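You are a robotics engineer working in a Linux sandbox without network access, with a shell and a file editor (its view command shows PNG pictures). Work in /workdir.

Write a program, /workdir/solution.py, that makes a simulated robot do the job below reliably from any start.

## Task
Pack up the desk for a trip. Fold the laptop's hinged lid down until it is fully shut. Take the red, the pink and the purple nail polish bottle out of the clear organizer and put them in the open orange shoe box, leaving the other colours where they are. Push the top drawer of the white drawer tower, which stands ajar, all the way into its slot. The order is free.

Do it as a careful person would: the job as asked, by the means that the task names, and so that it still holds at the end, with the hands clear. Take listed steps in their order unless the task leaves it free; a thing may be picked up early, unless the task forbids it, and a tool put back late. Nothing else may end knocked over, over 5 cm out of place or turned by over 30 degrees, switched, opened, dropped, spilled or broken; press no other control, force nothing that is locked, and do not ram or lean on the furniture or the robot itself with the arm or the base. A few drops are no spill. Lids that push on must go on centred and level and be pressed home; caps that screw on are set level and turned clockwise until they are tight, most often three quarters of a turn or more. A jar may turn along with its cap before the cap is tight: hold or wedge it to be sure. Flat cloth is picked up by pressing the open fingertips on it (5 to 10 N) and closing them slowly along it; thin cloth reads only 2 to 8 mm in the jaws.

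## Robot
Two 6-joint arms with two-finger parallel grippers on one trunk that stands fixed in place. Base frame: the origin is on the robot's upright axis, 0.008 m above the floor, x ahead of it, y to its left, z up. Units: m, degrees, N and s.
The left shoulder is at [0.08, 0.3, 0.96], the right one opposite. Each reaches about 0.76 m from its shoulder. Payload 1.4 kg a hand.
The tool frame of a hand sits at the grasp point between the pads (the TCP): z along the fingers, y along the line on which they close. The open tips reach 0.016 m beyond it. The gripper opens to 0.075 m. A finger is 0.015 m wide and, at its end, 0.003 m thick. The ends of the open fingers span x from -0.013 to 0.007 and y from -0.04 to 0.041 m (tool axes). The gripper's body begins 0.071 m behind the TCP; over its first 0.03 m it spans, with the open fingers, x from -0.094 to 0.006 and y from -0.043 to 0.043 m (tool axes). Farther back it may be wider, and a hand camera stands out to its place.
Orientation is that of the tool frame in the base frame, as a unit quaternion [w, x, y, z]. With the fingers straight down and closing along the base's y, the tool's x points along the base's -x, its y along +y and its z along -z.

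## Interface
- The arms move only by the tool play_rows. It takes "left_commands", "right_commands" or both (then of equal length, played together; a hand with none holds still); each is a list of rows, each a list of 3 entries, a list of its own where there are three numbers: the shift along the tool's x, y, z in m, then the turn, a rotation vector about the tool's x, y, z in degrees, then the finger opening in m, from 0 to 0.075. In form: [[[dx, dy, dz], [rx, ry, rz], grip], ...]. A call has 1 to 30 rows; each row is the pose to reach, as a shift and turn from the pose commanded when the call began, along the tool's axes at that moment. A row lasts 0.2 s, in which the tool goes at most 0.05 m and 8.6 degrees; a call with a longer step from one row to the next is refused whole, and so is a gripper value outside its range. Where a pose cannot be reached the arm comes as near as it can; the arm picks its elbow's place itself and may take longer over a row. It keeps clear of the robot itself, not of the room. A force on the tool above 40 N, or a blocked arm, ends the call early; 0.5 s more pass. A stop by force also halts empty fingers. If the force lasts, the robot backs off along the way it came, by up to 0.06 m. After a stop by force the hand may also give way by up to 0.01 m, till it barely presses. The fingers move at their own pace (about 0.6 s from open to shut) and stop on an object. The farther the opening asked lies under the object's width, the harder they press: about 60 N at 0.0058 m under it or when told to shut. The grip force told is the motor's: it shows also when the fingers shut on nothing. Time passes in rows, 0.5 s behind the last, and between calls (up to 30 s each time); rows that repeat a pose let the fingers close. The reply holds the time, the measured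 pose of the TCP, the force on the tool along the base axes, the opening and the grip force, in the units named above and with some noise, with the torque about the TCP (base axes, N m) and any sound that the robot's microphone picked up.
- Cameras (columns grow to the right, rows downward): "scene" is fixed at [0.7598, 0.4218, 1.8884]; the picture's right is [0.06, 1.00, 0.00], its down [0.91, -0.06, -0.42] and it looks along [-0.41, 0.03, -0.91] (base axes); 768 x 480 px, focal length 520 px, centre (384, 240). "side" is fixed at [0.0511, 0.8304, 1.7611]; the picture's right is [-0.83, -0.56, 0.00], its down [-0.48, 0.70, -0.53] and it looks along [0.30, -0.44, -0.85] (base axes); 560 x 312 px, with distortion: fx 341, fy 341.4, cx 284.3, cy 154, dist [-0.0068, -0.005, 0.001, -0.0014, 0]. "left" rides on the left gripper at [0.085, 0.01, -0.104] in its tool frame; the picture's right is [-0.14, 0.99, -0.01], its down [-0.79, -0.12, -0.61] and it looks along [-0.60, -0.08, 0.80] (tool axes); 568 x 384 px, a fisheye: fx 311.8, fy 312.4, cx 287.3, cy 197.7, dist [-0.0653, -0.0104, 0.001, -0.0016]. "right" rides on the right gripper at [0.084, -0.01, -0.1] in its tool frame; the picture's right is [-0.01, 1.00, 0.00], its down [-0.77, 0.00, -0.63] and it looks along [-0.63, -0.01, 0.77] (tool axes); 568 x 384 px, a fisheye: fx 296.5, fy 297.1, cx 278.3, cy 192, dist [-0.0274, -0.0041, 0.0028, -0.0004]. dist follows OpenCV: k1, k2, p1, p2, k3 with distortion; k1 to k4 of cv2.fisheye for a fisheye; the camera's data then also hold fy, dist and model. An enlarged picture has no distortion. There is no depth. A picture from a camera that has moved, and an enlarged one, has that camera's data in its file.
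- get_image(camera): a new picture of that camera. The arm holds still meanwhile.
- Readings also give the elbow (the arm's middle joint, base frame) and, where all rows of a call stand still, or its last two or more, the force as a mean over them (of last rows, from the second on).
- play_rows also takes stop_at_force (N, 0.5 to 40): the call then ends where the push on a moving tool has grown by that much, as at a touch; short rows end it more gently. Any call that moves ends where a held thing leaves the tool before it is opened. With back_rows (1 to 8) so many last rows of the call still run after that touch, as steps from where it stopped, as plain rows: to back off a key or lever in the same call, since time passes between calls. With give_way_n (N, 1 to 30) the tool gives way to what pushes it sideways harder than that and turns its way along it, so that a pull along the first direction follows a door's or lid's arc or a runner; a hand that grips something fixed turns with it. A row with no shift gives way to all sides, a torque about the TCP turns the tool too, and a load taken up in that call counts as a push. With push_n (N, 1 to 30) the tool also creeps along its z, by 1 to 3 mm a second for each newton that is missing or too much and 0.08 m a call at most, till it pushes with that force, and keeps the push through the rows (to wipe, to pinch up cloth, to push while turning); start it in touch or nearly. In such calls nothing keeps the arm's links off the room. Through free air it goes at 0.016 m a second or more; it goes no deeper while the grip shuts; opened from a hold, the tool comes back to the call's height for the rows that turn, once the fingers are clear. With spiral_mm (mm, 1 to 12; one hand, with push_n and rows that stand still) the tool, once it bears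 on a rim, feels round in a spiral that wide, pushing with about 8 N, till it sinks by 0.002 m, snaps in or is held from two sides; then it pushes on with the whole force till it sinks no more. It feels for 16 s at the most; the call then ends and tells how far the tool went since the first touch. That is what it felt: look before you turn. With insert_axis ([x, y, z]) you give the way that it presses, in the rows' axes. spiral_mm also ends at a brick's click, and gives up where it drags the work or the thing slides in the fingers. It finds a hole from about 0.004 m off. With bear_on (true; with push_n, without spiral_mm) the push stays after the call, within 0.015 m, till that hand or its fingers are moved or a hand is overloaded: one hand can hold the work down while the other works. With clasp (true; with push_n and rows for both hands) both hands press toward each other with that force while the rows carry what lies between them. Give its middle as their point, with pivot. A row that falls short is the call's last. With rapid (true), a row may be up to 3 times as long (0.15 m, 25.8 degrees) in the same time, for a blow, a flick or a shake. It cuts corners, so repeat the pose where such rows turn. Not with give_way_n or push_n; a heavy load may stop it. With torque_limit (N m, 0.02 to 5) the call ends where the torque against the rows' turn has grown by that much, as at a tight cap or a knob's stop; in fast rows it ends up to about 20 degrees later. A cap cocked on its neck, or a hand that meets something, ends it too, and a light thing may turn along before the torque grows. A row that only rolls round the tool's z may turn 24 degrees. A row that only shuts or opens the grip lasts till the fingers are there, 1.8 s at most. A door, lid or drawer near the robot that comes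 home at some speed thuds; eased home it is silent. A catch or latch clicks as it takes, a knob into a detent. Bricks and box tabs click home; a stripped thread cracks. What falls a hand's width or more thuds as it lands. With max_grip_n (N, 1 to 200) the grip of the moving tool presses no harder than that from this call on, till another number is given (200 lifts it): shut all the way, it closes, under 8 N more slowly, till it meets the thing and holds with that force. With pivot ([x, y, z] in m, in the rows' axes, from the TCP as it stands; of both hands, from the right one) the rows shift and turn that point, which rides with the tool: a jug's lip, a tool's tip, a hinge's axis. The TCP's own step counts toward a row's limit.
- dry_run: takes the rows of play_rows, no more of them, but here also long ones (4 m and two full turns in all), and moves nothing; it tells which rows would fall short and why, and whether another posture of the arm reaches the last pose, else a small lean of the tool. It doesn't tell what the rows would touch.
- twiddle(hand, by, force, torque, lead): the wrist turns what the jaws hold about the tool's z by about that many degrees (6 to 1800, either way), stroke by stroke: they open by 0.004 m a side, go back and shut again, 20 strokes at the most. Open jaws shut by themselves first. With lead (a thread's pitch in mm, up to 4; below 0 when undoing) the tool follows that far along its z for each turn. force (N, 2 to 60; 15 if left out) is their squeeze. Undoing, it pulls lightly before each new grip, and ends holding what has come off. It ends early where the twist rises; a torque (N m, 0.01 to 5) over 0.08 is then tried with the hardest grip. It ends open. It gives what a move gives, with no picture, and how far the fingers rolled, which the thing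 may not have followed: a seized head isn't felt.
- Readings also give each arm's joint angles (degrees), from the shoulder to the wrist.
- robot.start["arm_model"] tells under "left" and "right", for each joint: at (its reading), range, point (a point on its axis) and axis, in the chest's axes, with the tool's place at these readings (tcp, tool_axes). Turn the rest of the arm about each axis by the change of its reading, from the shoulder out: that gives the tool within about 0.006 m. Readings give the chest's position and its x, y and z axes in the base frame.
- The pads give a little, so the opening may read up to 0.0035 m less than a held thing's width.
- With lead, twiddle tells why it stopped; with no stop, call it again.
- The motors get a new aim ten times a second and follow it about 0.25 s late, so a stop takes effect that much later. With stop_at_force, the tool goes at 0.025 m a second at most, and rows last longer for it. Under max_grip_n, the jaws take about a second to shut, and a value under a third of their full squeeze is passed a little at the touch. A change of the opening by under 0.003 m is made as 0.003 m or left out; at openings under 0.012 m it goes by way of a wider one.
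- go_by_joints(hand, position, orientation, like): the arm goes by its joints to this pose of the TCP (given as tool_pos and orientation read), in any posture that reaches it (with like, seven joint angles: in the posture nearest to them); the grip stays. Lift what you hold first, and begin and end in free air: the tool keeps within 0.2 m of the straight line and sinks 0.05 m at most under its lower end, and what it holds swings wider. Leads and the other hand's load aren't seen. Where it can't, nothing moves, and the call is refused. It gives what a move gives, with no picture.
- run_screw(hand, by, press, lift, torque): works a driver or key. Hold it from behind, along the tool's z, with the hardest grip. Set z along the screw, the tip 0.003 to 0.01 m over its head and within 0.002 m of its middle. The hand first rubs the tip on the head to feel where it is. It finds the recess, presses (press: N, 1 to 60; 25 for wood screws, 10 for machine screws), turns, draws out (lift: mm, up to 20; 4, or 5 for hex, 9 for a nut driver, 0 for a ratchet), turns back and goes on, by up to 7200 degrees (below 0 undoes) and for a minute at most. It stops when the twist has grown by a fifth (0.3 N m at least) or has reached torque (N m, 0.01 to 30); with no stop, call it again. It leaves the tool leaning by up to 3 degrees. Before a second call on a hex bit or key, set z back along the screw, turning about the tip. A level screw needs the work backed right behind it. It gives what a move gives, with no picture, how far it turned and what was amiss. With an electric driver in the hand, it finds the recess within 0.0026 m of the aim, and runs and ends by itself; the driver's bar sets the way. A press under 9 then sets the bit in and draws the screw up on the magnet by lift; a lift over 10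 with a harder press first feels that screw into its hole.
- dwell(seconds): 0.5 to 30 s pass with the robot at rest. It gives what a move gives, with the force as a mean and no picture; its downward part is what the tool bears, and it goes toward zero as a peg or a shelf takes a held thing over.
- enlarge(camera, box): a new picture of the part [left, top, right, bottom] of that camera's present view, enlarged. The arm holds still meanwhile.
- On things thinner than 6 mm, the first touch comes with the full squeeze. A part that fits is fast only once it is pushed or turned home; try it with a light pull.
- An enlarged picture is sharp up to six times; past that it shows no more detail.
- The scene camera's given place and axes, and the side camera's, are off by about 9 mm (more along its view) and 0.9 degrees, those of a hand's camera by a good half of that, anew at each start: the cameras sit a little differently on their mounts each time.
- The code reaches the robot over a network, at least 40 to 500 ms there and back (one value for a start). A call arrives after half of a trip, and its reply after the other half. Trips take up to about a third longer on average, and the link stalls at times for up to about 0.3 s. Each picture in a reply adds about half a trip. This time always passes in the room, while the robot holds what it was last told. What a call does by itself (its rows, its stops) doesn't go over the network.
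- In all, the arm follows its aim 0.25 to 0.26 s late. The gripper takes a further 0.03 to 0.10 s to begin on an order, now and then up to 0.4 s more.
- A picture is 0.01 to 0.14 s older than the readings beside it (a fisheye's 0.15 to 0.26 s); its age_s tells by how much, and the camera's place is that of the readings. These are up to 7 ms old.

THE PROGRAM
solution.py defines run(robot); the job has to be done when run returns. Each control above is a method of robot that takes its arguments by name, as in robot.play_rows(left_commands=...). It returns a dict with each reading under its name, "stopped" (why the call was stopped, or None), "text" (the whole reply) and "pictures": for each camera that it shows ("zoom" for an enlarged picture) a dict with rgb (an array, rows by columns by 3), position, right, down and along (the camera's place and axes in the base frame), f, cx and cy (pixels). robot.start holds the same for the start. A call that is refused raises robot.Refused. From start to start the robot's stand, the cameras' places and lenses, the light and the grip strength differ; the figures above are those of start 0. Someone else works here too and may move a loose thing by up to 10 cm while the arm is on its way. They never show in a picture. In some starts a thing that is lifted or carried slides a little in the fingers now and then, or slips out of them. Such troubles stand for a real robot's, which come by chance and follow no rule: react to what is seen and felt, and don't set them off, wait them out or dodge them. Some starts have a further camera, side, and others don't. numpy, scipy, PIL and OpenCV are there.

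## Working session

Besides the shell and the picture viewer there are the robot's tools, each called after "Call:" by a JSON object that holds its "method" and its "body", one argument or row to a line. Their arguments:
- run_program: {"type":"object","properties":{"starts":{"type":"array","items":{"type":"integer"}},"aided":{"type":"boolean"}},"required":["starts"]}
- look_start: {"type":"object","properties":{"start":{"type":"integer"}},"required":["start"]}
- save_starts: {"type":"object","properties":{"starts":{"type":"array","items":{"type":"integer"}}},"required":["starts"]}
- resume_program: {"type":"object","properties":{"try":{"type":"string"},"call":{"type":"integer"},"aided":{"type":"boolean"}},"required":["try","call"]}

Start 0 reads:
time_s: 0.0
left_tool_pos: [0.3969, 0.2998, 0.8851]
left_orientation: [0.001, 0.0, 1.0, -0.003]
left_wrist_force: [0.5, 0.5, -0.3]
left_moment: [-0.01, 0.0, 0.04]
left_grip_width: 0.075
left_grasp_force: 0.1
left_joint angles: [-0.2, 26.6, 0.0, 93.3, 59.9, 89.6, -0.2]
left_elbow: [0.1981, 0.3, 1.1959]
right_tool_pos: [0.3965, -0.3007, 0.8842]
right_orientation: [-0.001, -0.003, 1.0, -0.003]
right_wrist_force: [-0.2, -0.1, -0.3]
right_moment: [0.0, 0.0, -0.01]
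right_grip_width: 0.075
right_grasp_force: 0.1
right_joint angles: [0.1, 26.7, 0.0, 93.5, 59.9, 90.4, -0.2]
right_elbow: [0.1992, -0.3001, 1.196]
chest position: [0.0001, -0.0001, 0.9601]
chest axes: [[1.0, 0.0, 0.0], [0.0, 1.0, 0.0], [0.0, 0.0, 1.0]]
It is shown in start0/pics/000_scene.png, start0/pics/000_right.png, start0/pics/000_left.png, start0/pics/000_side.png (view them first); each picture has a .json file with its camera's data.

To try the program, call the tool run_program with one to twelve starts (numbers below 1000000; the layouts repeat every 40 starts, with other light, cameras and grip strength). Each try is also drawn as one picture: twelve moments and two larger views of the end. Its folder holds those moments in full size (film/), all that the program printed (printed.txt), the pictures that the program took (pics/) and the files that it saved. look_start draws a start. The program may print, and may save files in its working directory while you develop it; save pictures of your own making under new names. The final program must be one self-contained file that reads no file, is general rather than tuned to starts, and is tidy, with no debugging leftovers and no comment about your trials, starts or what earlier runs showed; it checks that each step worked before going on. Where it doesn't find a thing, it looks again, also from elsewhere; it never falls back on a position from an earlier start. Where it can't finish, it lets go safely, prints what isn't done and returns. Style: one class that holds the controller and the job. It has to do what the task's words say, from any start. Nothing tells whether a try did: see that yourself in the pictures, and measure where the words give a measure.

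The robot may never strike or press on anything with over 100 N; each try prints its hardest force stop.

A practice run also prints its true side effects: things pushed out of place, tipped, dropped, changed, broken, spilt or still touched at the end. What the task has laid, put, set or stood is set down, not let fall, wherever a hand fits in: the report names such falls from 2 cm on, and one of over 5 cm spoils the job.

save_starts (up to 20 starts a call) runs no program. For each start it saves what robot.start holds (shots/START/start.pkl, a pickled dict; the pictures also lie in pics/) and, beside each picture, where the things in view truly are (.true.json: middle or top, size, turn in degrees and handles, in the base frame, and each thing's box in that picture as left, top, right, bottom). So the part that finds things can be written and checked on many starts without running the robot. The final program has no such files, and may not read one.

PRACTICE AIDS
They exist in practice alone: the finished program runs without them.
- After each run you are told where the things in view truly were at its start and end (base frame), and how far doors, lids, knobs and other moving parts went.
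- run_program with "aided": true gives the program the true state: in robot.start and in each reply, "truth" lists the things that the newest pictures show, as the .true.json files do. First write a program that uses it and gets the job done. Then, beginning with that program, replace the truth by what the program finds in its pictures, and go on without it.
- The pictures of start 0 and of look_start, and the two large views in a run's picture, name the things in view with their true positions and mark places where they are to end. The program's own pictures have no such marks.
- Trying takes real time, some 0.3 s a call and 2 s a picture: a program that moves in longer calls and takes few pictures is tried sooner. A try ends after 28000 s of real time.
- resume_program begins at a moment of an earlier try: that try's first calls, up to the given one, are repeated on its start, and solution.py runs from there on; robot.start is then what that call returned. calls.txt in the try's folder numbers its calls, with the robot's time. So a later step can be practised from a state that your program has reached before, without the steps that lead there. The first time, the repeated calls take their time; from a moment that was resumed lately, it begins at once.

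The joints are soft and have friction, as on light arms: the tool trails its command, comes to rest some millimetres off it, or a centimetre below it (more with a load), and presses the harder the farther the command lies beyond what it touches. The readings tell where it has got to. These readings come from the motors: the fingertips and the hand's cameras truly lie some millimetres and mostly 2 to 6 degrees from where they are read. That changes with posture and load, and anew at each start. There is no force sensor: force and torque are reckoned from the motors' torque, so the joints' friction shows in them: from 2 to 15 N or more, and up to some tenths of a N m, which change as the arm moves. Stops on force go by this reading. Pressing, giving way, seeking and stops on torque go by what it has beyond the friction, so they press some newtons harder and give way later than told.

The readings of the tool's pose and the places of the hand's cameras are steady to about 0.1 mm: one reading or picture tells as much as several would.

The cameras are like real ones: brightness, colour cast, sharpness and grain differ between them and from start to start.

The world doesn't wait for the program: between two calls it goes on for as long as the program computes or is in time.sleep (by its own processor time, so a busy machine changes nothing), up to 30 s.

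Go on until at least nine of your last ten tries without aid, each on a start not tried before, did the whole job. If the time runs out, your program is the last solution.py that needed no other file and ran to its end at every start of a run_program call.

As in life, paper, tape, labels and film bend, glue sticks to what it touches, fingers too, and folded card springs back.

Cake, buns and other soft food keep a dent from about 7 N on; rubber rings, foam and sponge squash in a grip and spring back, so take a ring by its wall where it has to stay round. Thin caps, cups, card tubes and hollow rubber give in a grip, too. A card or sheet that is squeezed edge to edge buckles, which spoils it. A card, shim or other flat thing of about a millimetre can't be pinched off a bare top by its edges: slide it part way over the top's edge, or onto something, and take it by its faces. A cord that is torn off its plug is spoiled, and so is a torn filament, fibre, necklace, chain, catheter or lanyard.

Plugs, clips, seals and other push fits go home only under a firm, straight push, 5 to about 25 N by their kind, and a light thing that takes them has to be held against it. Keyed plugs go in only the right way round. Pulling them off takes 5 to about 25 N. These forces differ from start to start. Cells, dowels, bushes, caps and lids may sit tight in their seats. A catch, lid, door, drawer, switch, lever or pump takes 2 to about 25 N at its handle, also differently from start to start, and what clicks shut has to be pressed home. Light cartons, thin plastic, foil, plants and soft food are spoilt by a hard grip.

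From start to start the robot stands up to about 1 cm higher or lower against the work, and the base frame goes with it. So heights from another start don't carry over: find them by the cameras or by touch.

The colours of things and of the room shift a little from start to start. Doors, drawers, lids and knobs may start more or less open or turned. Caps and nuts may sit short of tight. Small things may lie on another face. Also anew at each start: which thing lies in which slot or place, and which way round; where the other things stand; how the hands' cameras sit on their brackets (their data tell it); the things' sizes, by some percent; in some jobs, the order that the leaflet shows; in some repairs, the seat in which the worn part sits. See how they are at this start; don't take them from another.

```bash
cd /workdir && ls -laR . | head -50 && cat start0/pics/*.json && nproc && free -g && python3 -c "import cv2, numpy, scipy, sys; print(cv2.__version__, numpy.__version__, scipy.__version__, sys.version)"; pip list 2>/dev/null
```

```text
.:
total 16
drwxr-xr-x  4 agent agent 4096 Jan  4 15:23 .
drwxr-xr-x 22 root  root  4096 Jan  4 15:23 ..
drwxr-xr-x  2 agent agent 4096 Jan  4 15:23 pics
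drwxr-xr-x  3 agent agent 4096 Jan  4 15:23 start0

./pics:
total 8
drwxr-xr-x 2 agent agent 4096 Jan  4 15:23 .
drwxr-xr-x 4 agent agent 4096 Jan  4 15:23 ..

./start0:
total 12
drwxr-xr-x 3 agent agent 4096 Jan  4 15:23 .
drwxr-xr-x 4 agent agent 4096 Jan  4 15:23 ..
drwxr-xr-x 2 agent agent 4096 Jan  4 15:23 pics

./start0/pics:
total 1544
drwxr-xr-x 2 agent agent   4096 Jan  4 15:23 .
drwxr-xr-x 3 agent agent   4096 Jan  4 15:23 ..
-rw-r--r-- 1 agent agent    275 Jan  1  1970 000_left.json
-rw-r--r-- 1 agent agent 343348 Jan  1  1970 000_left.png
-rw-r--r-- 1 agent agent    275 Jan  1  1970 000_right.json
-rw-r--r-- 1 agent agent 317243 Jan  1  1970 000_right.png
-rw-r--r-- 1 agent agent    197 Jan  1  1970 000_scene.json
-rw-r--r-- 1 agent agent 636926 Jan  1  1970 000_scene.png
-rw-r--r-- 1 agent agent    277 Jan  1  1970 000_side.json
-rw-r--r-- 1 agent agent 250111 Jan  1  1970 000_side.png
{"position": [0.3117, 0.3108, 0.9884], "right": [0.1407, 0.9901, -0.0018], "down": [0.787, -0.1107, 0.607], "along": [0.6007, -0.0868, -0.7947], "f": 311.8, "cx": 287.3, "cy": 197.7, "fy": 312.4, "dist": [-0.0653, -0.0104, 0.001, -0.0016], "model": "fisheye", "age_s": 0.237}{"position": [0.3136, -0.3107, 0.9844], "right": [0.0015, 1.0, -0.0096], "down": [0.7757, 0.0048, 0.6311], "along": [0.6311, -0.0084, -0.7757], "f": 296.5, "cx": 278.3, "cy": 192.0, "fy": 297.1, "dist": [-0.0274, -0.0041, 0.0028, -0.0004], "model": "fisheye", "age_s": 0.229}{"position": [0.7598, 0.4218, 1.8884], "right": [0.0647, 0.9979, 0.0], "down": [0.9076, -0.0589, -0.4156], "along": [-0.4148, 0.0269, -0.9095], "f": 520.2, "cx": 384.0, "cy": 240.0, "age_s": 0.076}{"position": [0.0511, 0.8304, 1.7611], "right": [-0.8262, -0.5634, 0.0], "down": [-0.4776, 0.7004, -0.5305], "along": [0.2989, -0.4382, -0.8477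], "f": 341.0, "cx": 284.3, "cy": 154.0, "fy": 341.4, "dist": [-0.0068, -0.005, 0.001, -0.0014, 0], "model": "radial", "age_s": 0.064}2
               total        used        free      shared  buff/cache   available
Mem:               3           0           3           0           0           3
Swap:              0           0           0
4.12.0 2.3.5 1.16.1 3.13.15 (main, Aug  5 2026, 12:25:43) [GCC 15.3.0]
```

View /workdir/start0/pics/000_scene.png

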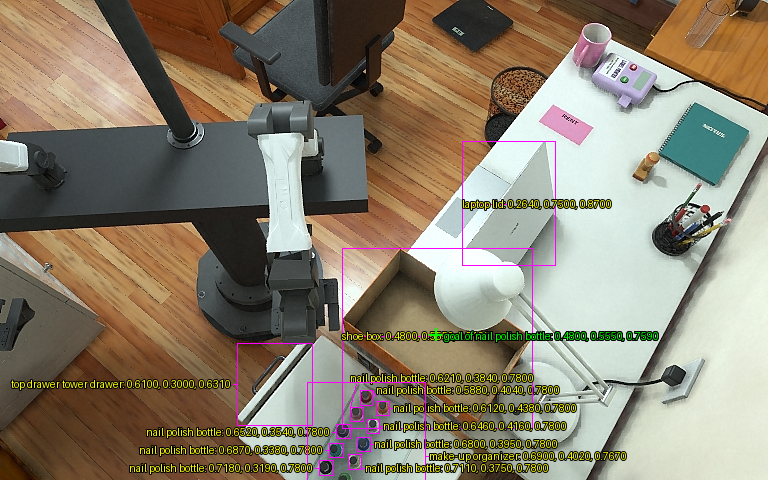

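View /workdir/start0/pics/000_right.png

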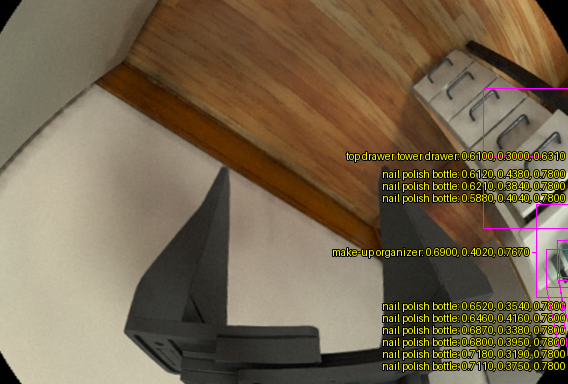

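View /workdir/start0/pics/000_left.png

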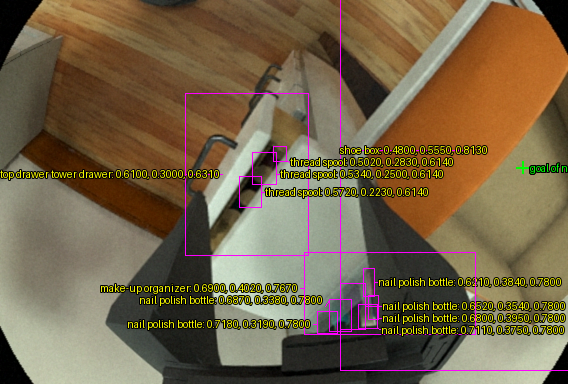

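View /workdir/start0/pics/000_side.png

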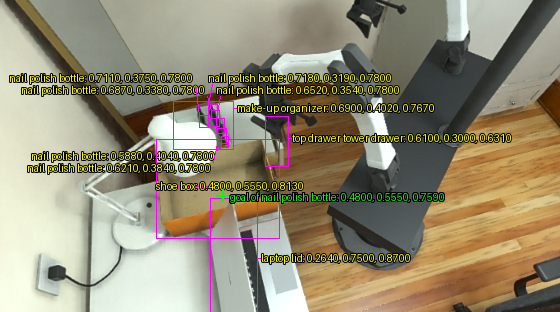

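Call:
{"method": "save_starts", "body": {
  "starts": [0,1,2,3,4,5,6,7,8,9,10,11,12,13,14,15,16,17,18,19]
}}

```text
shots/0: start.pkl, pics/000_scene.true.json, pics/000_right.true.json, pics/000_left.true.json, pics/000_side.true.json
shots/1: start.pkl, pics/000_scene.true.json, pics/000_right.true.json, pics/000_left.true.json, pics/000_side.true.json
shots/2: start.pkl, pics/000_scene.true.json, pics/000_right.true.json, pics/000_left.true.json, pics/000_side.true.json
shots/3: start.pkl, pics/000_scene.true.json, pics/000_right.true.json, pics/000_left.true.json, pics/000_side.true.json
shots/4: start.pkl, pics/000_scene.true.json, pics/000_right.true.json, pics/000_left.true.json, pics/000_side.true.json
shots/5: start.pkl, pics/000_scene.true.json, pics/000_right.true.json, pics/000_left.true.json, pics/000_side.true.json
shots/6: start.pkl, pics/000_scene.true.json, pics/000_right.true.json, pics/000_left.true.json, pics/000_side.true.json
shots/7: start.pkl, pics/000_scene.true.json, pics/000_right.true.json, pics/000_left.true.json, pics/000_side.true.json
shots/8: start.pkl, pics/000_scene.true.json, pics/000_right.true.json, pics/000_left.true.json, pics/000_side.true.json
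shots/9: start.pkl, pics/000_scene.true.json, pics/000_right.true.json, pics/000_left.true.json, pics/000_side.true.json
shots/10: start.pkl, pics/000_scene.true.json, pics/000_right.true.json, pics/000_left.true.json, pics/000_side.true.json
shots/11: start.pkl, pics/000_scene.true.json, pics/000_right.true.json, pics/000_left.true.json, pics/000_side.true.json
shots/12: start.pkl, pics/000_scene.true.json, pics/000_right.true.json, pics/000_left.true.json, pics/000_side.true.json
shots/13: start.pkl, pics/000_scene.true.json, pics/000_right.true.json, pics/000_left.true.json, pics/000_side.true.json
shots/14: start.pkl, pics/000_scene.true.json, pics/000_right.true.json, pics/000_left.true.json, pics/000_side.true.json
shots/15: start.pkl, pics/000_scene.true.json, pics/000_right.true.json, pics/000_left.true.json, pics/000_side.true.json
shots/16: start.pkl, pics/000_scene.true.json, pics/000_right.true.json, pics/000_left.true.json, pics/000_side.true.json
shots/17: start.pkl, pics/000_scene.true.json, pics/000_right.true.json, pics/000_left.true.json, pics/000_side.true.json
shots/18: start.pkl, pics/000_scene.true.json, pics/000_right.true.json, pics/000_left.true.json, pics/000_side.true.json
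shots/19: start.pkl, pics/000_scene.true.json, pics/000_right.true.json, pics/000_left.true.json, pics/000_side.true.json
```

```bash
cd /workdir && ls -R . | head -60
```

```text
.:
pics
shots
start0

./pics:

./shots:
0
1
10
11
12
13
14
15
16
17
18
19
2
3
4
5
6
7
8
9

./shots/0:
pics
start.pkl

./shots/0/pics:
000_left.json
000_left.png
000_left.true.json
000_right.json
000_right.png
000_right.true.json
000_scene.json
000_scene.png
000_scene.true.json
000_side.json
000_side.png
000_side.true.json

./shots/1:
pics
start.pkl

./shots/1/pics:
000_left.json
000_left.png
000_left.true.json
000_right.json
000_right.png
000_right.true.json
000_scene.json
000_scene.png
```

Call:
{"method": "save_starts", "body": {
  "starts": [20,21,22,23,24,25,26,27,28,29,30,31,32,33,34,35,36,37,38,39]
}}

```text
shots/20: start.pkl, pics/000_scene.true.json, pics/000_right.true.json, pics/000_left.true.json, pics/000_side.true.json
shots/21: start.pkl, pics/000_scene.true.json, pics/000_right.true.json, pics/000_left.true.json, pics/000_side.true.json
shots/22: start.pkl, pics/000_scene.true.json, pics/000_right.true.json, pics/000_left.true.json, pics/000_side.true.json
shots/23: start.pkl, pics/000_scene.true.json, pics/000_right.true.json, pics/000_left.true.json, pics/000_side.true.json
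shots/24: start.pkl, pics/000_scene.true.json, pics/000_right.true.json, pics/000_left.true.json, pics/000_side.true.json
shots/25: start.pkl, pics/000_scene.true.json, pics/000_right.true.json, pics/000_left.true.json, pics/000_side.true.json
shots/26: start.pkl, pics/000_scene.true.json, pics/000_right.true.json, pics/000_left.true.json, pics/000_side.true.json
shots/27: start.pkl, pics/000_scene.true.json, pics/000_right.true.json, pics/000_left.true.json, pics/000_side.true.json
shots/28: start.pkl, pics/000_scene.true.json, pics/000_right.true.json, pics/000_left.true.json, pics/000_side.true.json
shots/29: start.pkl, pics/000_scene.true.json, pics/000_right.true.json, pics/000_left.true.json, pics/000_side.true.json
shots/30: start.pkl, pics/000_scene.true.json, pics/000_right.true.json, pics/000_left.true.json, pics/000_side.true.json
shots/31: start.pkl, pics/000_scene.true.json, pics/000_right.true.json, pics/000_left.true.json, pics/000_side.true.json
shots/32: start.pkl, pics/000_scene.true.json, pics/000_right.true.json, pics/000_left.true.json, pics/000_side.true.json
shots/33: start.pkl, pics/000_scene.true.json, pics/000_right.true.json, pics/000_left.true.json, pics/000_side.true.json
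shots/34: start.pkl, pics/000_scene.true.json, pics/000_right.true.json, pics/000_left.true.json, pics/000_side.true.json
shots/35: start.pkl, pics/000_scene.true.json, pics/000_right.true.json, pics/000_left.true.json, pics/000_side.true.json
shots/36: start.pkl, pics/000_scene.true.json, pics/000_right.true.json, pics/000_left.true.json, pics/000_side.true.json
shots/37: start.pkl, pics/000_scene.true.json, pics/000_right.true.json, pics/000_left.true.json, pics/000_side.true.json
shots/38: start.pkl, pics/000_scene.true.json, pics/000_right.true.json, pics/000_left.true.json, pics/000_side.true.json
shots/39: start.pkl, pics/000_scene.true.json, pics/000_right.true.json, pics/000_left.true.json, pics/000_side.true.json
```

```bash
cd /workdir && cat shots/0/pics/000_scene.true.json; echo; cat shots/0/pics/000_left.true.json; echo; python3 -c "
import pickle
s=pickle.load(open('shots/0/start.pkl','rb'))
for k,v in s.items():
    if k=='pictures':
        for c,p in v.items(): print(c,{a:(b if a!='rgb' else b.shape) for a,b in p.items()})
    else: print(k,v)
"
```

```text
{"time_s": 0.0, "things": [{"name": "laptop lid", "centre": [0.264, 0.75, 0.87], "handles": [[0.234, 0.714, 0.972]], "moves": "turns", "axis": [-0.76, 0.65, 0.0], "pivot": [0.293, 0.783, 0.77], "now": 65.3, "shut_open": [0.0, 125.0], "box": [462, 141, 555, 265]}, {"name": "nail polish bottle", "centre": [0.588, 0.404, 0.78], "size": [0.026, 0.026, 0.068], "yaw": -22.0, "tilt": 0, "foot_top_z": [0.746, 0.814], "box": [360, 390, 372, 405]}, {"name": "shoe box", "centre": [0.48, 0.555, 0.813], "size": [0.328, 0.201, 0.122], "yaw": 49.0, "tilt": 0, "foot_top_z": [0.752, 0.874], "box": [342, 248, 532, 428]}, {"name": "nail polish bottle", "centre": [0.621, 0.384, 0.78], "size": [0.026, 0.026, 0.068], "yaw":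 -47.0, "tilt": 0, "foot_top_z": [0.746, 0.814], "box": [350, 407, 363, 421]}, {"name": "nail polish bottle", "centre": [0.652, 0.354, 0.78], "size": [0.026, 0.026, 0.068], "yaw": -12.0, "tilt": 0, "foot_top_z": [0.746, 0.814], "box": [336, 424, 350, 438]}, {"name": "top drawer tower drawer", "centre": [0.61, 0.3, 0.631], "handles": [[0.498, 0.169, 0.647]], "moves": "slides", "axis": [-0.65, -0.76, 0.0], "now": 0.05, "shut_open": [0.0, 0.274], "box": [237, 343, 312, 425]}, {"name": "nail polish bottle", "centre": [0.612, 0.438, 0.78], "size": [0.026, 0.026, 0.068], "yaw": -33.0, "tilt": 0, "foot_top_z": [0.746, 0.814], "box": [376, 401, 389, 415]}, {"name": "thread spool", "centre": [0.502, 0.283, 0.614], "size": [0.03, 0.03, 0.04], "yaw": -34.0, "tilt": 0, "foot_top_z": [0.594, 0.634]}, {"name": "nail polish bottle", "centre": [0.646, 0.416, 0.78], "size": [0.026, 0.026, 0.068], "yaw": -33.0, "tilt": 0, "foot_top_z": [0.746, 0.814], "box": [367, 419, 379, 433]}, {"name": "thread spool", "centre": [0.534, 0.25, 0.614], "size": [0.03, 0.03, 0.04], "yaw": -54.0, "tilt": 0, "foot_top_z": [0.594, 0.634]}, {"name": "nail polish bottle", "centre": [0.687, 0.338, 0.78], "size": [0.026, 0.026, 0.068], "yaw": -33.0, "tilt": 0, "foot_top_z": [0.746, 0.814], "box": [329, 443, 343, 457]}, {"name": "nail polish bottle", "centre": [0.68, 0.395, 0.78], "size": [0.026, 0.026, 0.068], "yaw": -33.0, "tilt": 0, "foot_top_z": [0.746, 0.814], "box": [357, 437, 370, 451]}, {"name": "thread spool", "centre": [0.572, 0.223, 0.614], "size": [0.03, 0.03, 0.04], "yaw": -53.0, "tilt": 0, "foot_top_z": [0.594, 0.634]}, {"name": "make-up organizer", "centre": [0.69, 0.402, 0.767], "size": [0.214, 0.156, 0.05], "yaw": -33.0, "tilt": 0, "foot_top_z": [0.742, 0.793], "box": [307, 382, 425, 480]}, {"name":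 "nail polish bottle", "centre": [0.718, 0.319, 0.78], "size": [0.026, 0.026, 0.068], "yaw": -33.0, "tilt": 0, "foot_top_z": [0.746, 0.814], "box": [319, 460, 333, 475]}, {"name": "nail polish bottle", "centre": [0.711, 0.375, 0.78], "size": [0.026, 0.026, 0.068], "yaw": -33.0, "tilt": 0, "foot_top_z": [0.746, 0.814], "box": [348, 454, 361, 469]}]}
{"time_s": 0.0, "things": [{"name": "laptop lid", "centre": [0.264, 0.75, 0.87], "handles": [[0.234, 0.714, 0.972]], "moves": "turns", "axis": [-0.76, 0.65, 0.0], "pivot": [0.293, 0.783, 0.77], "now": 65.3, "shut_open": [0.0, 125.0]}, {"name": "nail polish bottle", "centre": [0.588, 0.404, 0.78], "size": [0.026, 0.026, 0.068], "yaw": -22.0, "tilt": 0, "foot_top_z": [0.746, 0.814]}, {"name": "shoe box", "centre": [0.48, 0.555, 0.813], "size": [0.328, 0.201, 0.122], "yaw": 49.0, "tilt": 0, "foot_top_z": [0.752, 0.874], "box": [340, -69, 594, 370]}, {"name": "nail polish bottle", "centre": [0.621, 0.384, 0.78], "size": [0.026, 0.026, 0.068], "yaw": -47.0, "tilt": 0, "foot_top_z": [0.746, 0.814], "box": [363, 268, 374, 296]}, {"name": "nail polish bottle", "centre": [0.652, 0.354, 0.78], "size": [0.026, 0.026, 0.068], "yaw": -12.0, "tilt": 0, "foot_top_z": [0.746, 0.814], "box": [340, 283, 365, 329]}, {"name": "top drawer tower drawer", "centre": [0.61, 0.3, 0.631], "handles": [[0.498, 0.169, 0.647]], "moves": "slides", "axis": [-0.65, -0.76, 0.0], "now": 0.05, "shut_open": [0.0, 0.274], "box": [185, 93, 308, 255]}, {"name": "nail polish bottle", "centre": [0.612, 0.438, 0.78], "size": [0.026, 0.026, 0.068], "yaw": -33.0, "tilt": 0, "foot_top_z": [0.746, 0.814]}, {"name": "thread spool", "centre": [0.502, 0.283, 0.614], "size": [0.03, 0.03, 0.04], "yaw": -34.0, "tilt": 0, "foot_top_z": [0.594, 0.634], "box": [273, 146, 286, 161]},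 {"name": "nail polish bottle", "centre": [0.646, 0.416, 0.78], "size": [0.026, 0.026, 0.068], "yaw": -33.0, "tilt": 0, "foot_top_z": [0.746, 0.814]}, {"name": "thread spool", "centre": [0.534, 0.25, 0.614], "size": [0.03, 0.03, 0.04], "yaw": -54.0, "tilt": 0, "foot_top_z": [0.594, 0.634], "box": [252, 152, 276, 184]}, {"name": "nail polish bottle", "centre": [0.687, 0.338, 0.78], "size": [0.026, 0.026, 0.068], "yaw": -33.0, "tilt": 0, "foot_top_z": [0.746, 0.814], "box": [329, 299, 351, 331]}, {"name": "nail polish bottle", "centre": [0.68, 0.395, 0.78], "size": [0.026, 0.026, 0.068], "yaw": -33.0, "tilt": 0, "foot_top_z": [0.746, 0.814], "box": [368, 295, 378, 319]}, {"name": "thread spool", "centre": [0.572, 0.223, 0.614], "size": [0.03, 0.03, 0.04], "yaw": -53.0, "tilt": 0, "foot_top_z": [0.594, 0.634], "box": [239, 176, 261, 207]}, {"name": "make-up organizer", "centre": [0.69, 0.402, 0.767], "size": [0.214, 0.156, 0.05], "yaw": -33.0, "tilt": 0, "foot_top_z": [0.742, 0.793], "box": [304, 252, 475, 334]}, {"name": "nail polish bottle", "centre": [0.718, 0.319, 0.78], "size": [0.026, 0.026, 0.068], "yaw": -33.0, "tilt": 0, "foot_top_z": [0.746, 0.814], "box": [317, 311, 337, 333]}, {"name": "nail polish bottle", "centre": [0.711, 0.375, 0.78], "size": [0.026, 0.026, 0.068], "yaw": -33.0, "tilt": 0, "foot_top_z": [0.746, 0.814], "box": [358, 304, 377, 328]}]}
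stopped None
text time_s: 0.0
left_tool_pos: [0.3969, 0.2998, 0.8851]
left_orientation: [0.001, 0.0, 1.0, -0.003]
left_wrist_force: [0.5, 0.5, -0.3]
left_moment: [-0.01, 0.0, 0.04]
left_grip_width: 0.075
left_grasp_force: 0.1
left_joint angles: [-0.2, 26.6, 0.0, 93.3, 59.9, 89.6, -0.2]
left_elbow: [0.1981, 0.3, 1.1959]
right_tool_pos: [0.3965, -0.3007, 0.8842]
right_orientation: [-0.001, -0.003, 1.0, -0.003]
right_wrist_force: [-0.2, -0.1, -0.3]
right_moment: [0.0, 0.0, -0.01]
right_grip_width: 0.075
right_grasp_force: 0.1
right_joint angles: [0.1, 26.7, 0.0, 93.5, 59.9, 90.4, -0.2]
right_elbow: [0.1992, -0.3001, 1.196]
chest position: [0.0001, -0.0001, 0.9601]
chest axes: [[1.0, 0.0, 0.0], [0.0, 1.0, 0.0], [0.0, 0.0, 1.0]]
time_s 0.0
left_tool_pos [0.3969, 0.2998, 0.8851]
left_orientation [0.001, 0.0, 1.0, -0.003]
left_wrist_force [0.5, 0.5, -0.3]
left_moment [-0.01, 0.0, 0.04]
left_grip_width 0.075
left_grasp_force 0.1
left_joint angles [-0.2, 26.6, 0.0, 93.3, 59.9, 89.6, -0.2]
left_elbow [0.1981, 0.3, 1.1959]
right_tool_pos [0.3965, -0.3007, 0.8842]
right_orientation [-0.001, -0.003, 1.0, -0.003]
right_wrist_force [-0.2, -0.1, -0.3]
right_moment [0.0, 0.0, -0.01]
right_grip_width 0.075
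right_grasp_force 0.1
right_joint angles [0.1, 26.7, 0.0, 93.5, 59.9, 90.4, -0.2]
right_elbow [0.1992, -0.3001, 1.196]
chest position [0.0001, -0.0001, 0.9601]
chest axes [[1.0, 0.0, 0.0], [0.0, 1.0, 0.0], [0.0, 0.0, 1.0]]
scene {'position': array([0.7598, 0.4218, 1.8884]), 'right': array([0.0647, 0.9979, 0.    ]), 'down': array([ 0.9076, -0.0589, -0.4156]), 'along': array([-0.4148,  0.0269, -0.9095]), 'f': 520.2, 'cx': 384.0, 'cy': 240.0, 'age_s': 0.076, 'rgb': (480, 768, 3)}
right {'position': array([ 0.3136, -0.3107,  0.9844]), 'right': array([ 0.0015,  1.    , -0.0096]), 'down': array([0.7757, 0.0048, 0.6311]), 'along': array([ 0.6311, -0.0084, -0.7757]), 'f': 296.5, 'cx': 278.3, 'cy': 192.0, 'fy': 297.1, 'dist': array([-0.0274, -0.0041,  0.0028, -0.0004]), 'model': 'fisheye', 'age_s': 0.229, 'rgb': (384, 568, 3)}
left {'position': array([0.3117, 0.3108, 0.9884]), 'right': array([ 0.1407,  0.9901, -0.0018]), 'down': array([ 0.787 , -0.1107,  0.607 ]), 'along': array([ 0.6007, -0.0868, -0.7947]), 'f': 311.8, 'cx': 287.3, 'cy': 197.7, 'fy': 312.4, 'dist': array([-0.0653, -0.0104,  0.001 , -0.0016]), 'model': 'fisheye', 'age_s': 0.237, 'rgb': (384, 568, 3)}
side {'position': array([0.0511, 0.8304, 1.7611]), 'right': array([-0.8262, -0.5634,  0.    ]), 'down': array([-0.4776,  0.7004, -0.5305]), 'along': array([ 0.2989, -0.4382, -0.8477]), 'f': 341.0, 'cx': 284.3, 'cy': 154.0, 'fy': 341.4, 'dist': array([-0.0068, -0.005 ,  0.001 , -0.0014,  0.    ]), 'model': 'radial', 'age_s': 0.064, 'rgb': (312, 560, 3)}
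arm_model {'left': {'at': [-0.17, 26.63, 0.0, 93.35, 59.91, 89.57, -0.22], 'range': [[-148.0, 173.0], [-88.0, 118.0], [0.0, 0.0], [2.0, 175.0], [-88.0, 88.0], [2.0, 178.0], [-118.0, 118.0]], 'point': [[0.06, 0.3, -0.0409], [0.08, 0.3, 0.0], [0.08, 0.3, 0.0], [0.1983, 0.3004, 0.236], [0.4405, 0.3011, 0.1655], [0.4802, 0.3013, 0.0916], [0.4407, 0.3009, 0.0562]], 'axis': [[0.0, 0.0, -1.0], [-0.003, 1.0, 0.0], [0.0, 0.0, 0.0], [-0.003, 1.0, 0.0], [-0.003, 1.0, 0.0], [1.0, 0.003, 0.0018], [-0.0018, 0.0075, 1.0]], 'slides': [False, False, False, False, False, False, False], 'tcp': [0.397, 0.2999, -0.0749], 'tool_axes': [[-1.0, 0.0008, -0.0018], [0.0008, 1.0, -0.0075], [0.0018, -0.0075, -1.0]]}, 'right': {'at': [0.12, 26.73, 0.0, 93.46, 59.87, 90.38, -0.22], 'range': [[-148.0, 173.0], [-88.0, 118.0], [0.0, 0.0], [2.0, 175.0], [-88.0, 88.0], [2.0, 178.0], [-118.0, 118.0]], 'point': [[0.06, -0.3, -0.0409], [0.08, -0.2999, 0.0], [0.08, -0.2999, 0.0], [0.1987, -0.2997, 0.2358], [0.4407, -0.2992, 0.1644], [0.4801, -0.2991, 0.0904], [0.4406, -0.2994, 0.0551]], 'axis': [[0.0, 0.0, 1.0], [-0.0021, 1.0, 0.0], [0.0, 0.0, 0.0], [-0.0021, 1.0, 0.0], [-0.0021, 1.0, 0.0], [-1.0, -0.0021, 0.0011], [-0.0011, -0.0067, -1.0]], 'slides': [False, False, False, False, False, False, False], 'tcp': [0.3964, -0.3006, -0.0758], 'tool_axes': [[-1.0, -0.0059, 0.0011], [-0.0059, 1.0, -0.0067], [-0.0011, -0.0067, -1.0]]}}
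```

```bash
cd /workdir && mkdir -p dev && cat > dev/sheet.py <<'EOF'
import pickle,cv2,numpy as np,json
for k in range(0,40,6):
    ims=[]
    for i in range(k,k+6):
        if i<40:
            s=pickle.load(open(f'shots/{i}/start.pkl','rb'))
            im=s['pictures']['scene']['rgb'][:,:,::-1].copy()
            cv2.putText(im,str(i),(10,30),0,1,(0,255,255),2)
        else: im=np.zeros((480,768,3),np.uint8)
        ims.append(cv2.resize(im,(768,480)))
    cv2.imwrite(f'dev/sheet{k}.png',np.vstack([np.hstack(ims[0:2]),np.hstack(ims[2:4]),np.hstack(ims[4:6])]))
for i in range(40):
    s=pickle.load(open(f'shots/{i}/start.pkl','rb'))
    t=json.load(open(f'shots/{i}/pics/000_scene.true.json'))['things']
    print(i,list(s['pictures']),s['pictures']['scene']['position'],s['pictures']['scene']['f'],s['pictures']['scene']['rgb'].shape, s['left_tool_pos'])
    for th in t:
        if th['name'] in('laptop lid',): print('   lid',th['pivot'],th['axis'],th['now'],th['handles'])
        if th['name'] in('shoe box','make-up organizer'): print('  ',th['name'],th['centre'],th['size'],th['yaw'],th['foot_top_z'])
        if 'drawer' in th['name']: print('   drawer',th['handles'],th['axis'],th['now'])
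    print('   nb',sum(th['name']=='nail polish bottle' for th in t), set(th['name'] for th in t)-{'laptop lid','shoe box','make-up organizer','nail polish bottle','thread spool','top drawer tower drawer'})
EOF
python3 dev/sheet.py
```

```text
0 ['scene', 'right', 'left', 'side'] [0.7598 0.4218 1.8884] 520.2 (480, 768, 3) [0.3969, 0.2998, 0.8851]
   lid [0.293, 0.783, 0.77] [-0.76, 0.65, 0.0] 65.3 [[0.234, 0.714, 0.972]]
   shoe box [0.48, 0.555, 0.813] [0.328, 0.201, 0.122] 49.0 [0.752, 0.874]
   drawer [[0.498, 0.169, 0.647]] [-0.65, -0.76, 0.0] 0.05
   make-up organizer [0.69, 0.402, 0.767] [0.214, 0.156, 0.05] -33.0 [0.742, 0.793]
   nb 9 set()
1 ['scene', 'right', 'left', 'side'] [0.6054 0.082  1.93  ] 499.7 (480, 768, 3) [0.1902, 0.6263, 0.8907]
   lid [0.389, 0.752, 0.779] [-0.65, 0.76, 0.0] 67.7 [[0.326, 0.699, 0.984]]
   shoe box [0.537, 0.497, 0.82] [0.32, 0.197, 0.119] 40.0 [0.761, 0.88]
   drawer [[0.494, 0.113, 0.655]] [-0.76, -0.65, 0.0] 0.05
   nb 3 {'laptop', 'rent card'}
2 ['scene', 'right', 'left', 'side'] [0.4879 0.2285 1.9691] 502.8 (480, 768, 3) [0.3969, 0.3009, 0.8852]
   lid [0.361, 0.79, 0.781] [-0.64, 0.77, 0.0] 77.5 [[0.325, 0.761, 0.998]]
   shoe box [0.507, 0.534, 0.821] [0.31, 0.191, 0.116] 40.0 [0.763, 0.879]
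   drawer [[0.461, 0.151, 0.658]] [-0.77, -0.64, 0.0] 0.05
   make-up organizer [0.682, 0.336, 0.778] [0.208, 0.165, 0.049] -39.0 [0.753, 0.803]
   nb 8 set()
3 ['scene', 'right', 'left', 'side'] [0.6511 0.1466 1.889 ] 545.5 (480, 768, 3) [0.0861, 0.6411, 0.8867]
   lid [0.257, 0.747, 0.771] [-0.74, 0.67, 0.0] 65.4 [[0.197, 0.68, 0.973]]
   shoe box [0.438, 0.515, 0.81] [0.306, 0.188, 0.114] 48.0 [0.753, 0.867]
   drawer [[0.447, 0.129, 0.648]] [-0.67, -0.74, 0.0] 0.05
   nb 3 {'laptop', 'rent card'}
4 ['scene', 'right', 'left', 'side'] [0.6768 0.0959 1.9124] 516.7 (480, 768, 3) [0.3975, 0.2997, 0.8847]
   lid [0.241, 0.79, 0.784] [-0.79, 0.62, 0.0] 68.9 [[0.193, 0.729, 0.991]]
   shoe box [0.437, 0.571, 0.821] [0.298, 0.183, 0.111] 52.0 [0.766, 0.877]
   drawer [[0.472, 0.186, 0.66]] [-0.62, -0.79, 0.0] 0.05
   make-up organizer [0.659, 0.41, 0.782] [0.206, 0.17, 0.053] -40.0 [0.756, 0.809]
   nb 9 set()
5 ['scene', 'right', 'left', 'side'] [0.312  0.2215 1.8328] 651.3 (480, 768, 3) [0.3977, 0.2992, 0.8852]
   lid [0.784, 0.392, 0.783] [0.03, 1.0, 0.0] 74.8 [[0.728, 0.394, 0.996]]
   shoe box [0.723, 0.104, 0.826] [0.327, 0.201, 0.122] -2.0 [0.765, 0.887]
   drawer [[0.433, -0.151, 0.659]] [-1.0, 0.03, 0.0] 0.05
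   nb 6 {'laptop'}
6 ['scene', 'right', 'left', 'side'] [0.264  0.1917 1.8284] 535.9 (480, 768, 3) [0.316, 0.5477, 0.8877]
   lid [0.717, 0.36, 0.787] [-0.02, 1.0, 0.0] 74.7 [[0.661, 0.359, 1.001]]
   shoe box [0.671, 0.069, 0.826] [0.304, 0.187, 0.113] 1.0 [0.769, 0.882]
   drawer [[0.394, -0.201, 0.664]] [-1.0, -0.02, 0.0] 0.05
   nb 7 set()
7 ['scene', 'right', 'left', 'side'] [0.3361 0.3244 1.8168] 637.9 (480, 768, 3) [0.3964, 0.2988, 0.8848]
   lid [0.721, 0.378, 0.784] [0.02, 1.0, 0.0] 74.9 [[0.665, 0.379, 0.998]]
   shoe box [0.662, 0.089, 0.821] [0.296, 0.182, 0.11] -1.0 [0.766, 0.877]
   drawer [[0.375, -0.169, 0.661]] [-1.0, 0.02, 0.0] 0.05
   nb 7 {'laptop'}
8 ['scene', 'right', 'left', 'side'] [0.0216 0.3891 2.2815] 659.4 (480, 768, 3) [0.3952, 0.3002, 0.8963]
   lid [0.223, 0.768, 0.774] [-0.78, 0.63, 0.0] 83.2 [[0.208, 0.749, 0.994]]
   shoe box [0.415, 0.544, 0.819] [0.336, 0.207, 0.125] 51.0 [0.756, 0.882]
   drawer [[0.443, 0.159, 0.651]] [-0.63, -0.78, 0.0] 0.05
   make-up organizer [0.639, 0.388, 0.771] [0.212, 0.168, 0.049] -37.0 [0.746, 0.795]
   nb 9 set()
9 ['scene', 'right', 'left', 'side'] [ 0.529  -0.0173  2.2141] 659.4 (480, 768, 3) [0.2953, 0.567, 0.8887]
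   lid [0.736, 0.423, 0.781] [-0.07, 1.0, 0.0] 74.7 [[0.68, 0.419, 0.995]]
   shoe box [0.704, 0.13, 0.818] [0.295, 0.181, 0.11] 4.0 [0.763, 0.873]
   drawer [[0.442, -0.153, 0.657]] [-1.0, -0.07, 0.0] 0.05
   nb 8 {'laptop'}
10 ['scene', 'right', 'left', 'side'] [0.7099 0.2408 1.9663] 546.9 (480, 768, 3) [0.0858, 0.6428, 0.888]
   lid [0.38, 0.797, 0.788] [-0.63, 0.78, 0.0] 71.3 [[0.326, 0.754, 0.998]]
   shoe box [0.523, 0.54, 0.829] [0.317, 0.195, 0.118] 39.0 [0.77, 0.888]
   drawer [[0.472, 0.157, 0.665]] [-0.78, -0.63, 0.0] 0.05
   nb 3 {'laptop', 'rent card'}
11 ['scene', 'right', 'left', 'side'] [0.4958 0.2202 1.872 ] 458.6 (480, 768, 3) [0.2899, 0.575, 0.8898]
   lid [0.736, 0.44, 0.782] [-0.1, 0.99, 0.0] 79.0 [[0.696, 0.436, 0.999]]
   shoe box [0.713, 0.146, 0.818] [0.288, 0.177, 0.107] 6.0 [0.764, 0.871]
   drawer [[0.46, -0.145, 0.659]] [-0.99, -0.1, 0.0] 0.05
   nb 8 {'laptop'}
12 ['scene', 'right', 'left', 'side'] [ 0.5859 -0.2032  1.8339] 489.6 (480, 768, 3) [0.3981, 0.2992, 0.8868]
   lid [0.753, 0.346, 0.775] [0.08, 1.0, 0.0] 74.7 [[0.697, 0.35, 0.989]]
   shoe box [0.679, 0.061, 0.811] [0.292, 0.179, 0.109] -4.0 [0.757, 0.866]
   drawer [[0.379, -0.182, 0.652]] [-1.0, 0.08, 0.0] 0.05
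   nb 8 {'laptop'}
13 ['scene', 'right', 'left', 'side'] [ 0.4307 -0.2854  1.8132] 446.6 (480, 768, 3) [0.393, 0.3009, 0.8893]
   lid [0.727, 0.337, 0.785] [0.04, 1.0, 0.0] 77.8 [[0.682, 0.339, 1.001]]
   shoe box [0.663, 0.049, 0.825] [0.31, 0.191, 0.116] -2.0 [0.767, 0.883]
   drawer [[0.372, -0.204, 0.662]] [-1.0, 0.04, 0.0] 0.05
   nb 7 {'laptop'}
14 ['scene', 'right', 'left', 'side'] [ 0.8174 -0.0636  2.1864] 659.4 (480, 768, 3) [0.3967, 0.2993, 0.8856]
   lid [0.321, 0.761, 0.768] [-0.72, 0.69, 0.0] 82.7 [[0.303, 0.742, 0.988]]
   shoe box [0.494, 0.522, 0.806] [0.301, 0.185, 0.112] 46.0 [0.75, 0.862]
   drawer [[0.49, 0.136, 0.645]] [-0.69, -0.72, 0.0] 0.05
   make-up organizer [0.704, 0.354, 0.765] [0.236, 0.167, 0.05] -45.0 [0.74, 0.79]
   nb 8 set()
15 ['scene', 'right', 'left', 'side'] [0.4368 0.2466 1.9983] 477.8 (480, 768, 3) [0.3962, 0.2995, 0.8852]
   lid [0.255, 0.833, 0.785] [-0.75, 0.66, 0.0] 84.3 [[0.242, 0.818, 1.005]]
   shoe box [0.44, 0.604, 0.824] [0.31, 0.191, 0.116] 49.0 [0.767, 0.882]
   drawer [[0.455, 0.218, 0.661]] [-0.66, -0.75, 0.0] 0.05
   nb 8 set()
16 ['scene', 'right', 'left', 'side'] [0.4475 0.217  1.9615] 465.4 (480, 768, 3) [0.0878, 0.6406, 0.8894]
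   lid [0.363, 0.701, 0.772] [-0.63, 0.77, 0.0] 66.7 [[0.297, 0.647, 0.976]]
   shoe box [0.507, 0.444, 0.815] [0.326, 0.2, 0.121] 39.0 [0.755, 0.876]
   drawer [[0.458, 0.061, 0.649]] [-0.77, -0.63, 0.0] 0.05
   nb 3 {'laptop', 'rent card'}
17 ['scene', 'right', 'left', 'side'] [0.4981 0.2123 1.9625] 444.1 (480, 768, 3) [0.1902, 0.6257, 0.8896]
   lid [0.396, 0.745, 0.782] [-0.66, 0.75, 0.0] 66.4 [[0.331, 0.687, 0.986]]
   shoe box [0.549, 0.493, 0.823] [0.315, 0.194, 0.117] 41.0 [0.764, 0.882]
   drawer [[0.512, 0.108, 0.659]] [-0.75, -0.66, 0.0] 0.05
   nb 3 {'laptop', 'rent card'}
18 ['scene', 'right', 'left', 'side'] [ 0.6456 -0.0651  1.8503] 528.0 (480, 768, 3) [0.234, 0.6032, 0.8895]
   lid [0.671, 0.538, 0.773] [-0.1, 1.0, 0.0] 68.1 [[0.591, 0.53, 0.979]]
   shoe box [0.648, 0.244, 0.814] [0.315, 0.193, 0.117] 6.0 [0.755, 0.872]
   drawer [[0.394, -0.047, 0.65]] [-1.0, -0.1, 0.0] 0.05
   nb 7 {'laptop'}
19 ['scene', 'right', 'left', 'side'] [ 0.5109 -0.2502  2.1356] 637.7 (480, 768, 3) [0.294, 0.5667, 0.888]
   lid [0.692, 0.42, 0.768] [-0.09, 1.0, 0.0] 65.0 [[0.601, 0.412, 0.969]]
   shoe box [0.667, 0.127, 0.808] [0.308, 0.189, 0.115] 5.0 [0.75, 0.865]
   drawer [[0.411, -0.162, 0.645]] [-1.0, -0.09, 0.0] 0.05
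   nb 7 {'laptop'}
20 ['scene', 'right', 'left', 'side'] [0.2872 0.2403 2.1893] 659.4 (480, 768, 3) [0.3954, 0.3017, 0.8879]
   lid [0.73, 0.37, 0.771] [0.09, 1.0, 0.0] 83.1 [[0.706, 0.372, 0.991]]
   shoe box [0.652, 0.086, 0.811] [0.313, 0.192, 0.116] -5.0 [0.753, 0.869]
   drawer [[0.347, -0.152, 0.648]] [-1.0, 0.09, 0.0] 0.05
   nb 8 {'laptop'}
21 ['scene', 'right', 'left', 'side'] [0.4422 0.2453 1.9873] 467.2 (480, 768, 3) [0.0876, 0.6417, 0.8816]
   lid [0.333, 0.737, 0.781] [-0.7, 0.71, 0.0] 68.2 [[0.276, 0.681, 0.987]]
   shoe box [0.5, 0.495, 0.824] [0.328, 0.201, 0.122] 45.0 [0.763, 0.885]
   drawer [[0.486, 0.109, 0.658]] [-0.71, -0.7, 0.0] 0.05
   nb 3 {'laptop', 'rent card'}
22 ['scene', 'right', 'left', 'side'] [0.7743 0.2298 1.8846] 570.5 (480, 768, 3) [0.0855, 0.6411, 0.8873]
   lid [0.349, 0.738, 0.769] [-0.69, 0.72, 0.0] 65.0 [[0.283, 0.674, 0.97]]
   shoe box [0.513, 0.493, 0.805] [0.293, 0.18, 0.109] 44.0 [0.751, 0.86]
   drawer [[0.495, 0.107, 0.645]] [-0.72, -0.69, 0.0] 0.05
   nb 3 {'laptop', 'rent card'}
23 ['scene', 'right', 'left', 'side'] [0.7125 0.1993 1.9318] 542.2 (480, 768, 3) [0.0883, 0.6419, 0.8826]
   lid [0.348, 0.752, 0.784] [-0.66, 0.75, 0.0] 65.0 [[0.28, 0.691, 0.986]]
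   shoe box [0.501, 0.5, 0.824] [0.31, 0.19, 0.115] 41.0 [0.766, 0.882]
   drawer [[0.465, 0.115, 0.661]] [-0.75, -0.66, 0.0] 0.05
   nb 3 {'laptop', 'rent card'}
24 ['scene', 'right', 'left', 'side'] [0.4316 0.3092 1.9242] 468.3 (480, 768, 3) [0.1954, 0.6237, 0.8827]
   lid [0.674, 0.606, 0.778] [-0.04, 1.0, 0.0] 65.9 [[0.586, 0.603, 0.98]]
   shoe box [0.635, 0.314, 0.821] [0.33, 0.202, 0.123] 2.0 [0.76, 0.883]
   drawer [[0.366, 0.038, 0.654]] [-1.0, -0.04, 0.0] 0.05
   nb 7 {'laptop'}
25 ['scene', 'right', 'left', 'side'] [ 0.6725 -0.2292  2.2246] 659.4 (480, 768, 3) [0.2524, 0.599, 0.8827]
   lid [0.789, 0.49, 0.775] [0.1, 0.99, 0.0] 65.8 [[0.701, 0.499, 0.977]]
   shoe box [0.709, 0.206, 0.815] [0.31, 0.19, 0.115] -6.0 [0.757, 0.872]
   drawer [[0.403, -0.029, 0.652]] [-0.99, 0.1, 0.0] 0.05
   nb 8 set()
26 ['scene', 'right', 'left', 'side'] [0.8038 0.3748 1.8776] 535.4 (480, 768, 3) [0.3978, 0.3025, 0.8845]
   lid [0.359, 0.785, 0.775] [-0.67, 0.74, 0.0] 64.7 [[0.291, 0.722, 0.976]]
   shoe box [0.517, 0.536, 0.811] [0.292, 0.179, 0.109] 42.0 [0.757, 0.866]
   drawer [[0.487, 0.151, 0.652]] [-0.74, -0.67, 0.0] 0.05
   make-up organizer [0.705, 0.351, 0.771] [0.22, 0.172, 0.048] -41.0 [0.747, 0.795]
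   nb 8 set()
27 ['scene', 'right', 'left', 'side'] [0.4885 0.2458 2.3131] 659.4 (480, 768, 3) [0.3983, 0.302, 0.8854]
   lid [0.255, 0.79, 0.771] [-0.76, 0.65, 0.0] 83.4 [[0.239, 0.773, 0.99]]
   shoe box [0.44, 0.561, 0.811] [0.312, 0.192, 0.116] 49.0 [0.753, 0.869]
   drawer [[0.457, 0.175, 0.647]] [-0.65, -0.76, 0.0] 0.05
   make-up organizer [0.647, 0.399, 0.769] [0.224, 0.16, 0.053] -35.0 [0.743, 0.796]
   nb 9 set()
28 ['scene', 'right', 'left', 'side'] [0.2959 0.3563 1.9792] 561.0 (480, 768, 3) [0.0858, 0.6429, 0.8817]
   lid [0.316, 0.736, 0.785] [-0.69, 0.72, 0.0] 83.7 [[0.3, 0.72, 1.005]]
   shoe box [0.478, 0.49, 0.826] [0.314, 0.193, 0.117] 44.0 [0.767, 0.884]
   drawer [[0.457, 0.104, 0.662]] [-0.72, -0.69, 0.0] 0.05
   nb 3 {'laptop', 'rent card'}
29 ['scene', 'right', 'left', 'side'] [ 0.4782 -0.1916  1.7839] 414.4 (480, 768, 3) [0.3071, 0.555, 0.8874]
   lid [0.716, 0.387, 0.77] [-0.06, 1.0, 0.0] 74.7 [[0.66, 0.383, 0.984]]
   shoe box [0.683, 0.094, 0.806] [0.287, 0.176, 0.107] 4.0 [0.752, 0.859]
   drawer [[0.42, -0.189, 0.647]] [-1.0, -0.06, 0.0] 0.05
   nb 6 set()
30 ['scene', 'right', 'left', 'side'] [0.7639 0.2594 2.2533] 659.4 (480, 768, 3) [0.3922, 0.3, 0.8896]
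   lid [0.271, 0.767, 0.78] [-0.74, 0.67, 0.0] 70.6 [[0.223, 0.714, 0.99]]
   shoe box [0.452, 0.535, 0.816] [0.288, 0.177, 0.107] 48.0 [0.762, 0.87]
   drawer [[0.461, 0.149, 0.657]] [-0.67, -0.74, 0.0] 0.05
   make-up organizer [0.661, 0.382, 0.778] [0.205, 0.172, 0.05] -37.0 [0.752, 0.803]
   nb 9 set()
31 ['scene', 'right', 'left', 'side'] [0.4409 0.1445 1.8517] 623.6 (480, 768, 3) [0.3977, 0.2983, 0.8855]
   lid [0.803, 0.335, 0.771] [0.12, 0.99, 0.0] 74.8 [[0.747, 0.342, 0.985]]
   shoe box [0.717, 0.053, 0.809] [0.3, 0.184, 0.112] -7.0 [0.753, 0.865]
   drawer [[0.407, -0.176, 0.648]] [-0.99, 0.12, 0.0] 0.05
   nb 7 {'laptop'}
32 ['scene', 'right', 'left', 'side'] [0.7503 0.0544 2.2642] 659.4 (480, 768, 3) [0.398, 0.3024, 0.8857]
   lid [0.317, 0.785, 0.786] [-0.74, 0.68, 0.0] 74.8 [[0.279, 0.743, 1.0]]
   shoe box [0.496, 0.55, 0.824] [0.299, 0.184, 0.111] 47.0 [0.768, 0.879]
   drawer [[0.5, 0.164, 0.663]] [-0.68, -0.74, 0.0] 0.05
   nb 9 set()
33 ['scene', 'right', 'left', 'side'] [0.5024 0.2436 1.9688] 496.0 (480, 768, 3) [0.3926, 0.2997, 0.8872]
   lid [0.35, 0.815, 0.775] [-0.68, 0.74, 0.0] 67.3 [[0.289, 0.758, 0.979]]
   shoe box [0.509, 0.567, 0.811] [0.294, 0.18, 0.109] 43.0 [0.757, 0.866]
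   drawer [[0.481, 0.181, 0.651]] [-0.74, -0.68, 0.0] 0.05
   nb 9 set()
34 ['scene', 'right', 'left', 'side'] [0.6251 0.0553 2.2872] 659.4 (480, 768, 3) [0.3944, 0.3006, 0.888]
   lid [0.296, 0.8, 0.776] [-0.69, 0.72, 0.0] 81.9 [[0.275, 0.78, 0.995]]
   shoe box [0.46, 0.555, 0.82] [0.335, 0.206, 0.125] 44.0 [0.758, 0.883]
   drawer [[0.442, 0.169, 0.653]] [-0.72, -0.69, 0.0] 0.05
   nb 9 set()
35 ['scene', 'right', 'left', 'side'] [ 0.5374 -0.1061  1.8957] 461.2 (480, 768, 3) [0.1884, 0.6275, 0.8833]
   lid [0.424, 0.759, 0.786] [-0.65, 0.76, 0.0] 74.9 [[0.382, 0.722, 1.0]]
   shoe box [0.575, 0.506, 0.822] [0.292, 0.179, 0.109] 41.0 [0.768, 0.877]
   drawer [[0.536, 0.122, 0.663]] [-0.76, -0.65, 0.0] 0.05
   nb 3 {'laptop', 'rent card'}
36 ['scene', 'right', 'left', 'side'] [0.0916 0.4067 1.9167] 525.2 (480, 768, 3) [0.3975, 0.3006, 0.8854]
   lid [0.325, 0.784, 0.772] [-0.72, 0.69, 0.0] 74.7 [[0.286, 0.743, 0.985]]
   shoe box [0.499, 0.546, 0.815] [0.327, 0.201, 0.122] 46.0 [0.754, 0.875]
   drawer [[0.497, 0.16, 0.648]] [-0.69, -0.72, 0.0] 0.05
   nb 9 set()
37 ['scene', 'right', 'left', 'side'] [0.6211 0.1832 2.3137] 659.4 (480, 768, 3) [0.3976, 0.3013, 0.884]
   lid [0.367, 0.812, 0.779] [-0.67, 0.74, 0.0] 84.1 [[0.351, 0.799, 0.999]]
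   shoe box [0.522, 0.562, 0.82] [0.319, 0.196, 0.119] 42.0 [0.761, 0.88]
   drawer [[0.491, 0.177, 0.656]] [-0.74, -0.67, 0.0] 0.05
   make-up organizer [0.714, 0.379, 0.776] [0.238, 0.16, 0.049] -48.0 [0.751, 0.8]
   nb 8 set()
38 ['scene', 'right', 'left', 'side'] [ 0.7648 -0.0626  2.2381] 659.4 (480, 768, 3) [0.3989, 0.3012, 0.8852]
   lid [0.316, 0.806, 0.784] [-0.69, 0.72, 0.0] 81.7 [[0.294, 0.785, 1.003]]
   shoe box [0.479, 0.561, 0.824] [0.311, 0.191, 0.116] 44.0 [0.766, 0.882]
   drawer [[0.46, 0.175, 0.661]] [-0.72, -0.69, 0.0] 0.05
   nb 9 set()
39 ['scene', 'right', 'left', 'side'] [0.6814 0.261  1.9396] 546.9 (480, 768, 3) [0.1894, 0.6253, 0.8818]
   lid [0.439, 0.741, 0.771] [-0.64, 0.77, 0.0] 71.9 [[0.388, 0.698, 0.982]]
   shoe box [0.586, 0.486, 0.815] [0.332, 0.204, 0.124] 40.0 [0.753, 0.877]
   drawer [[0.541, 0.103, 0.648]] [-0.77, -0.64, 0.0] 0.05
   nb 3 {'laptop', 'rent card'}
```

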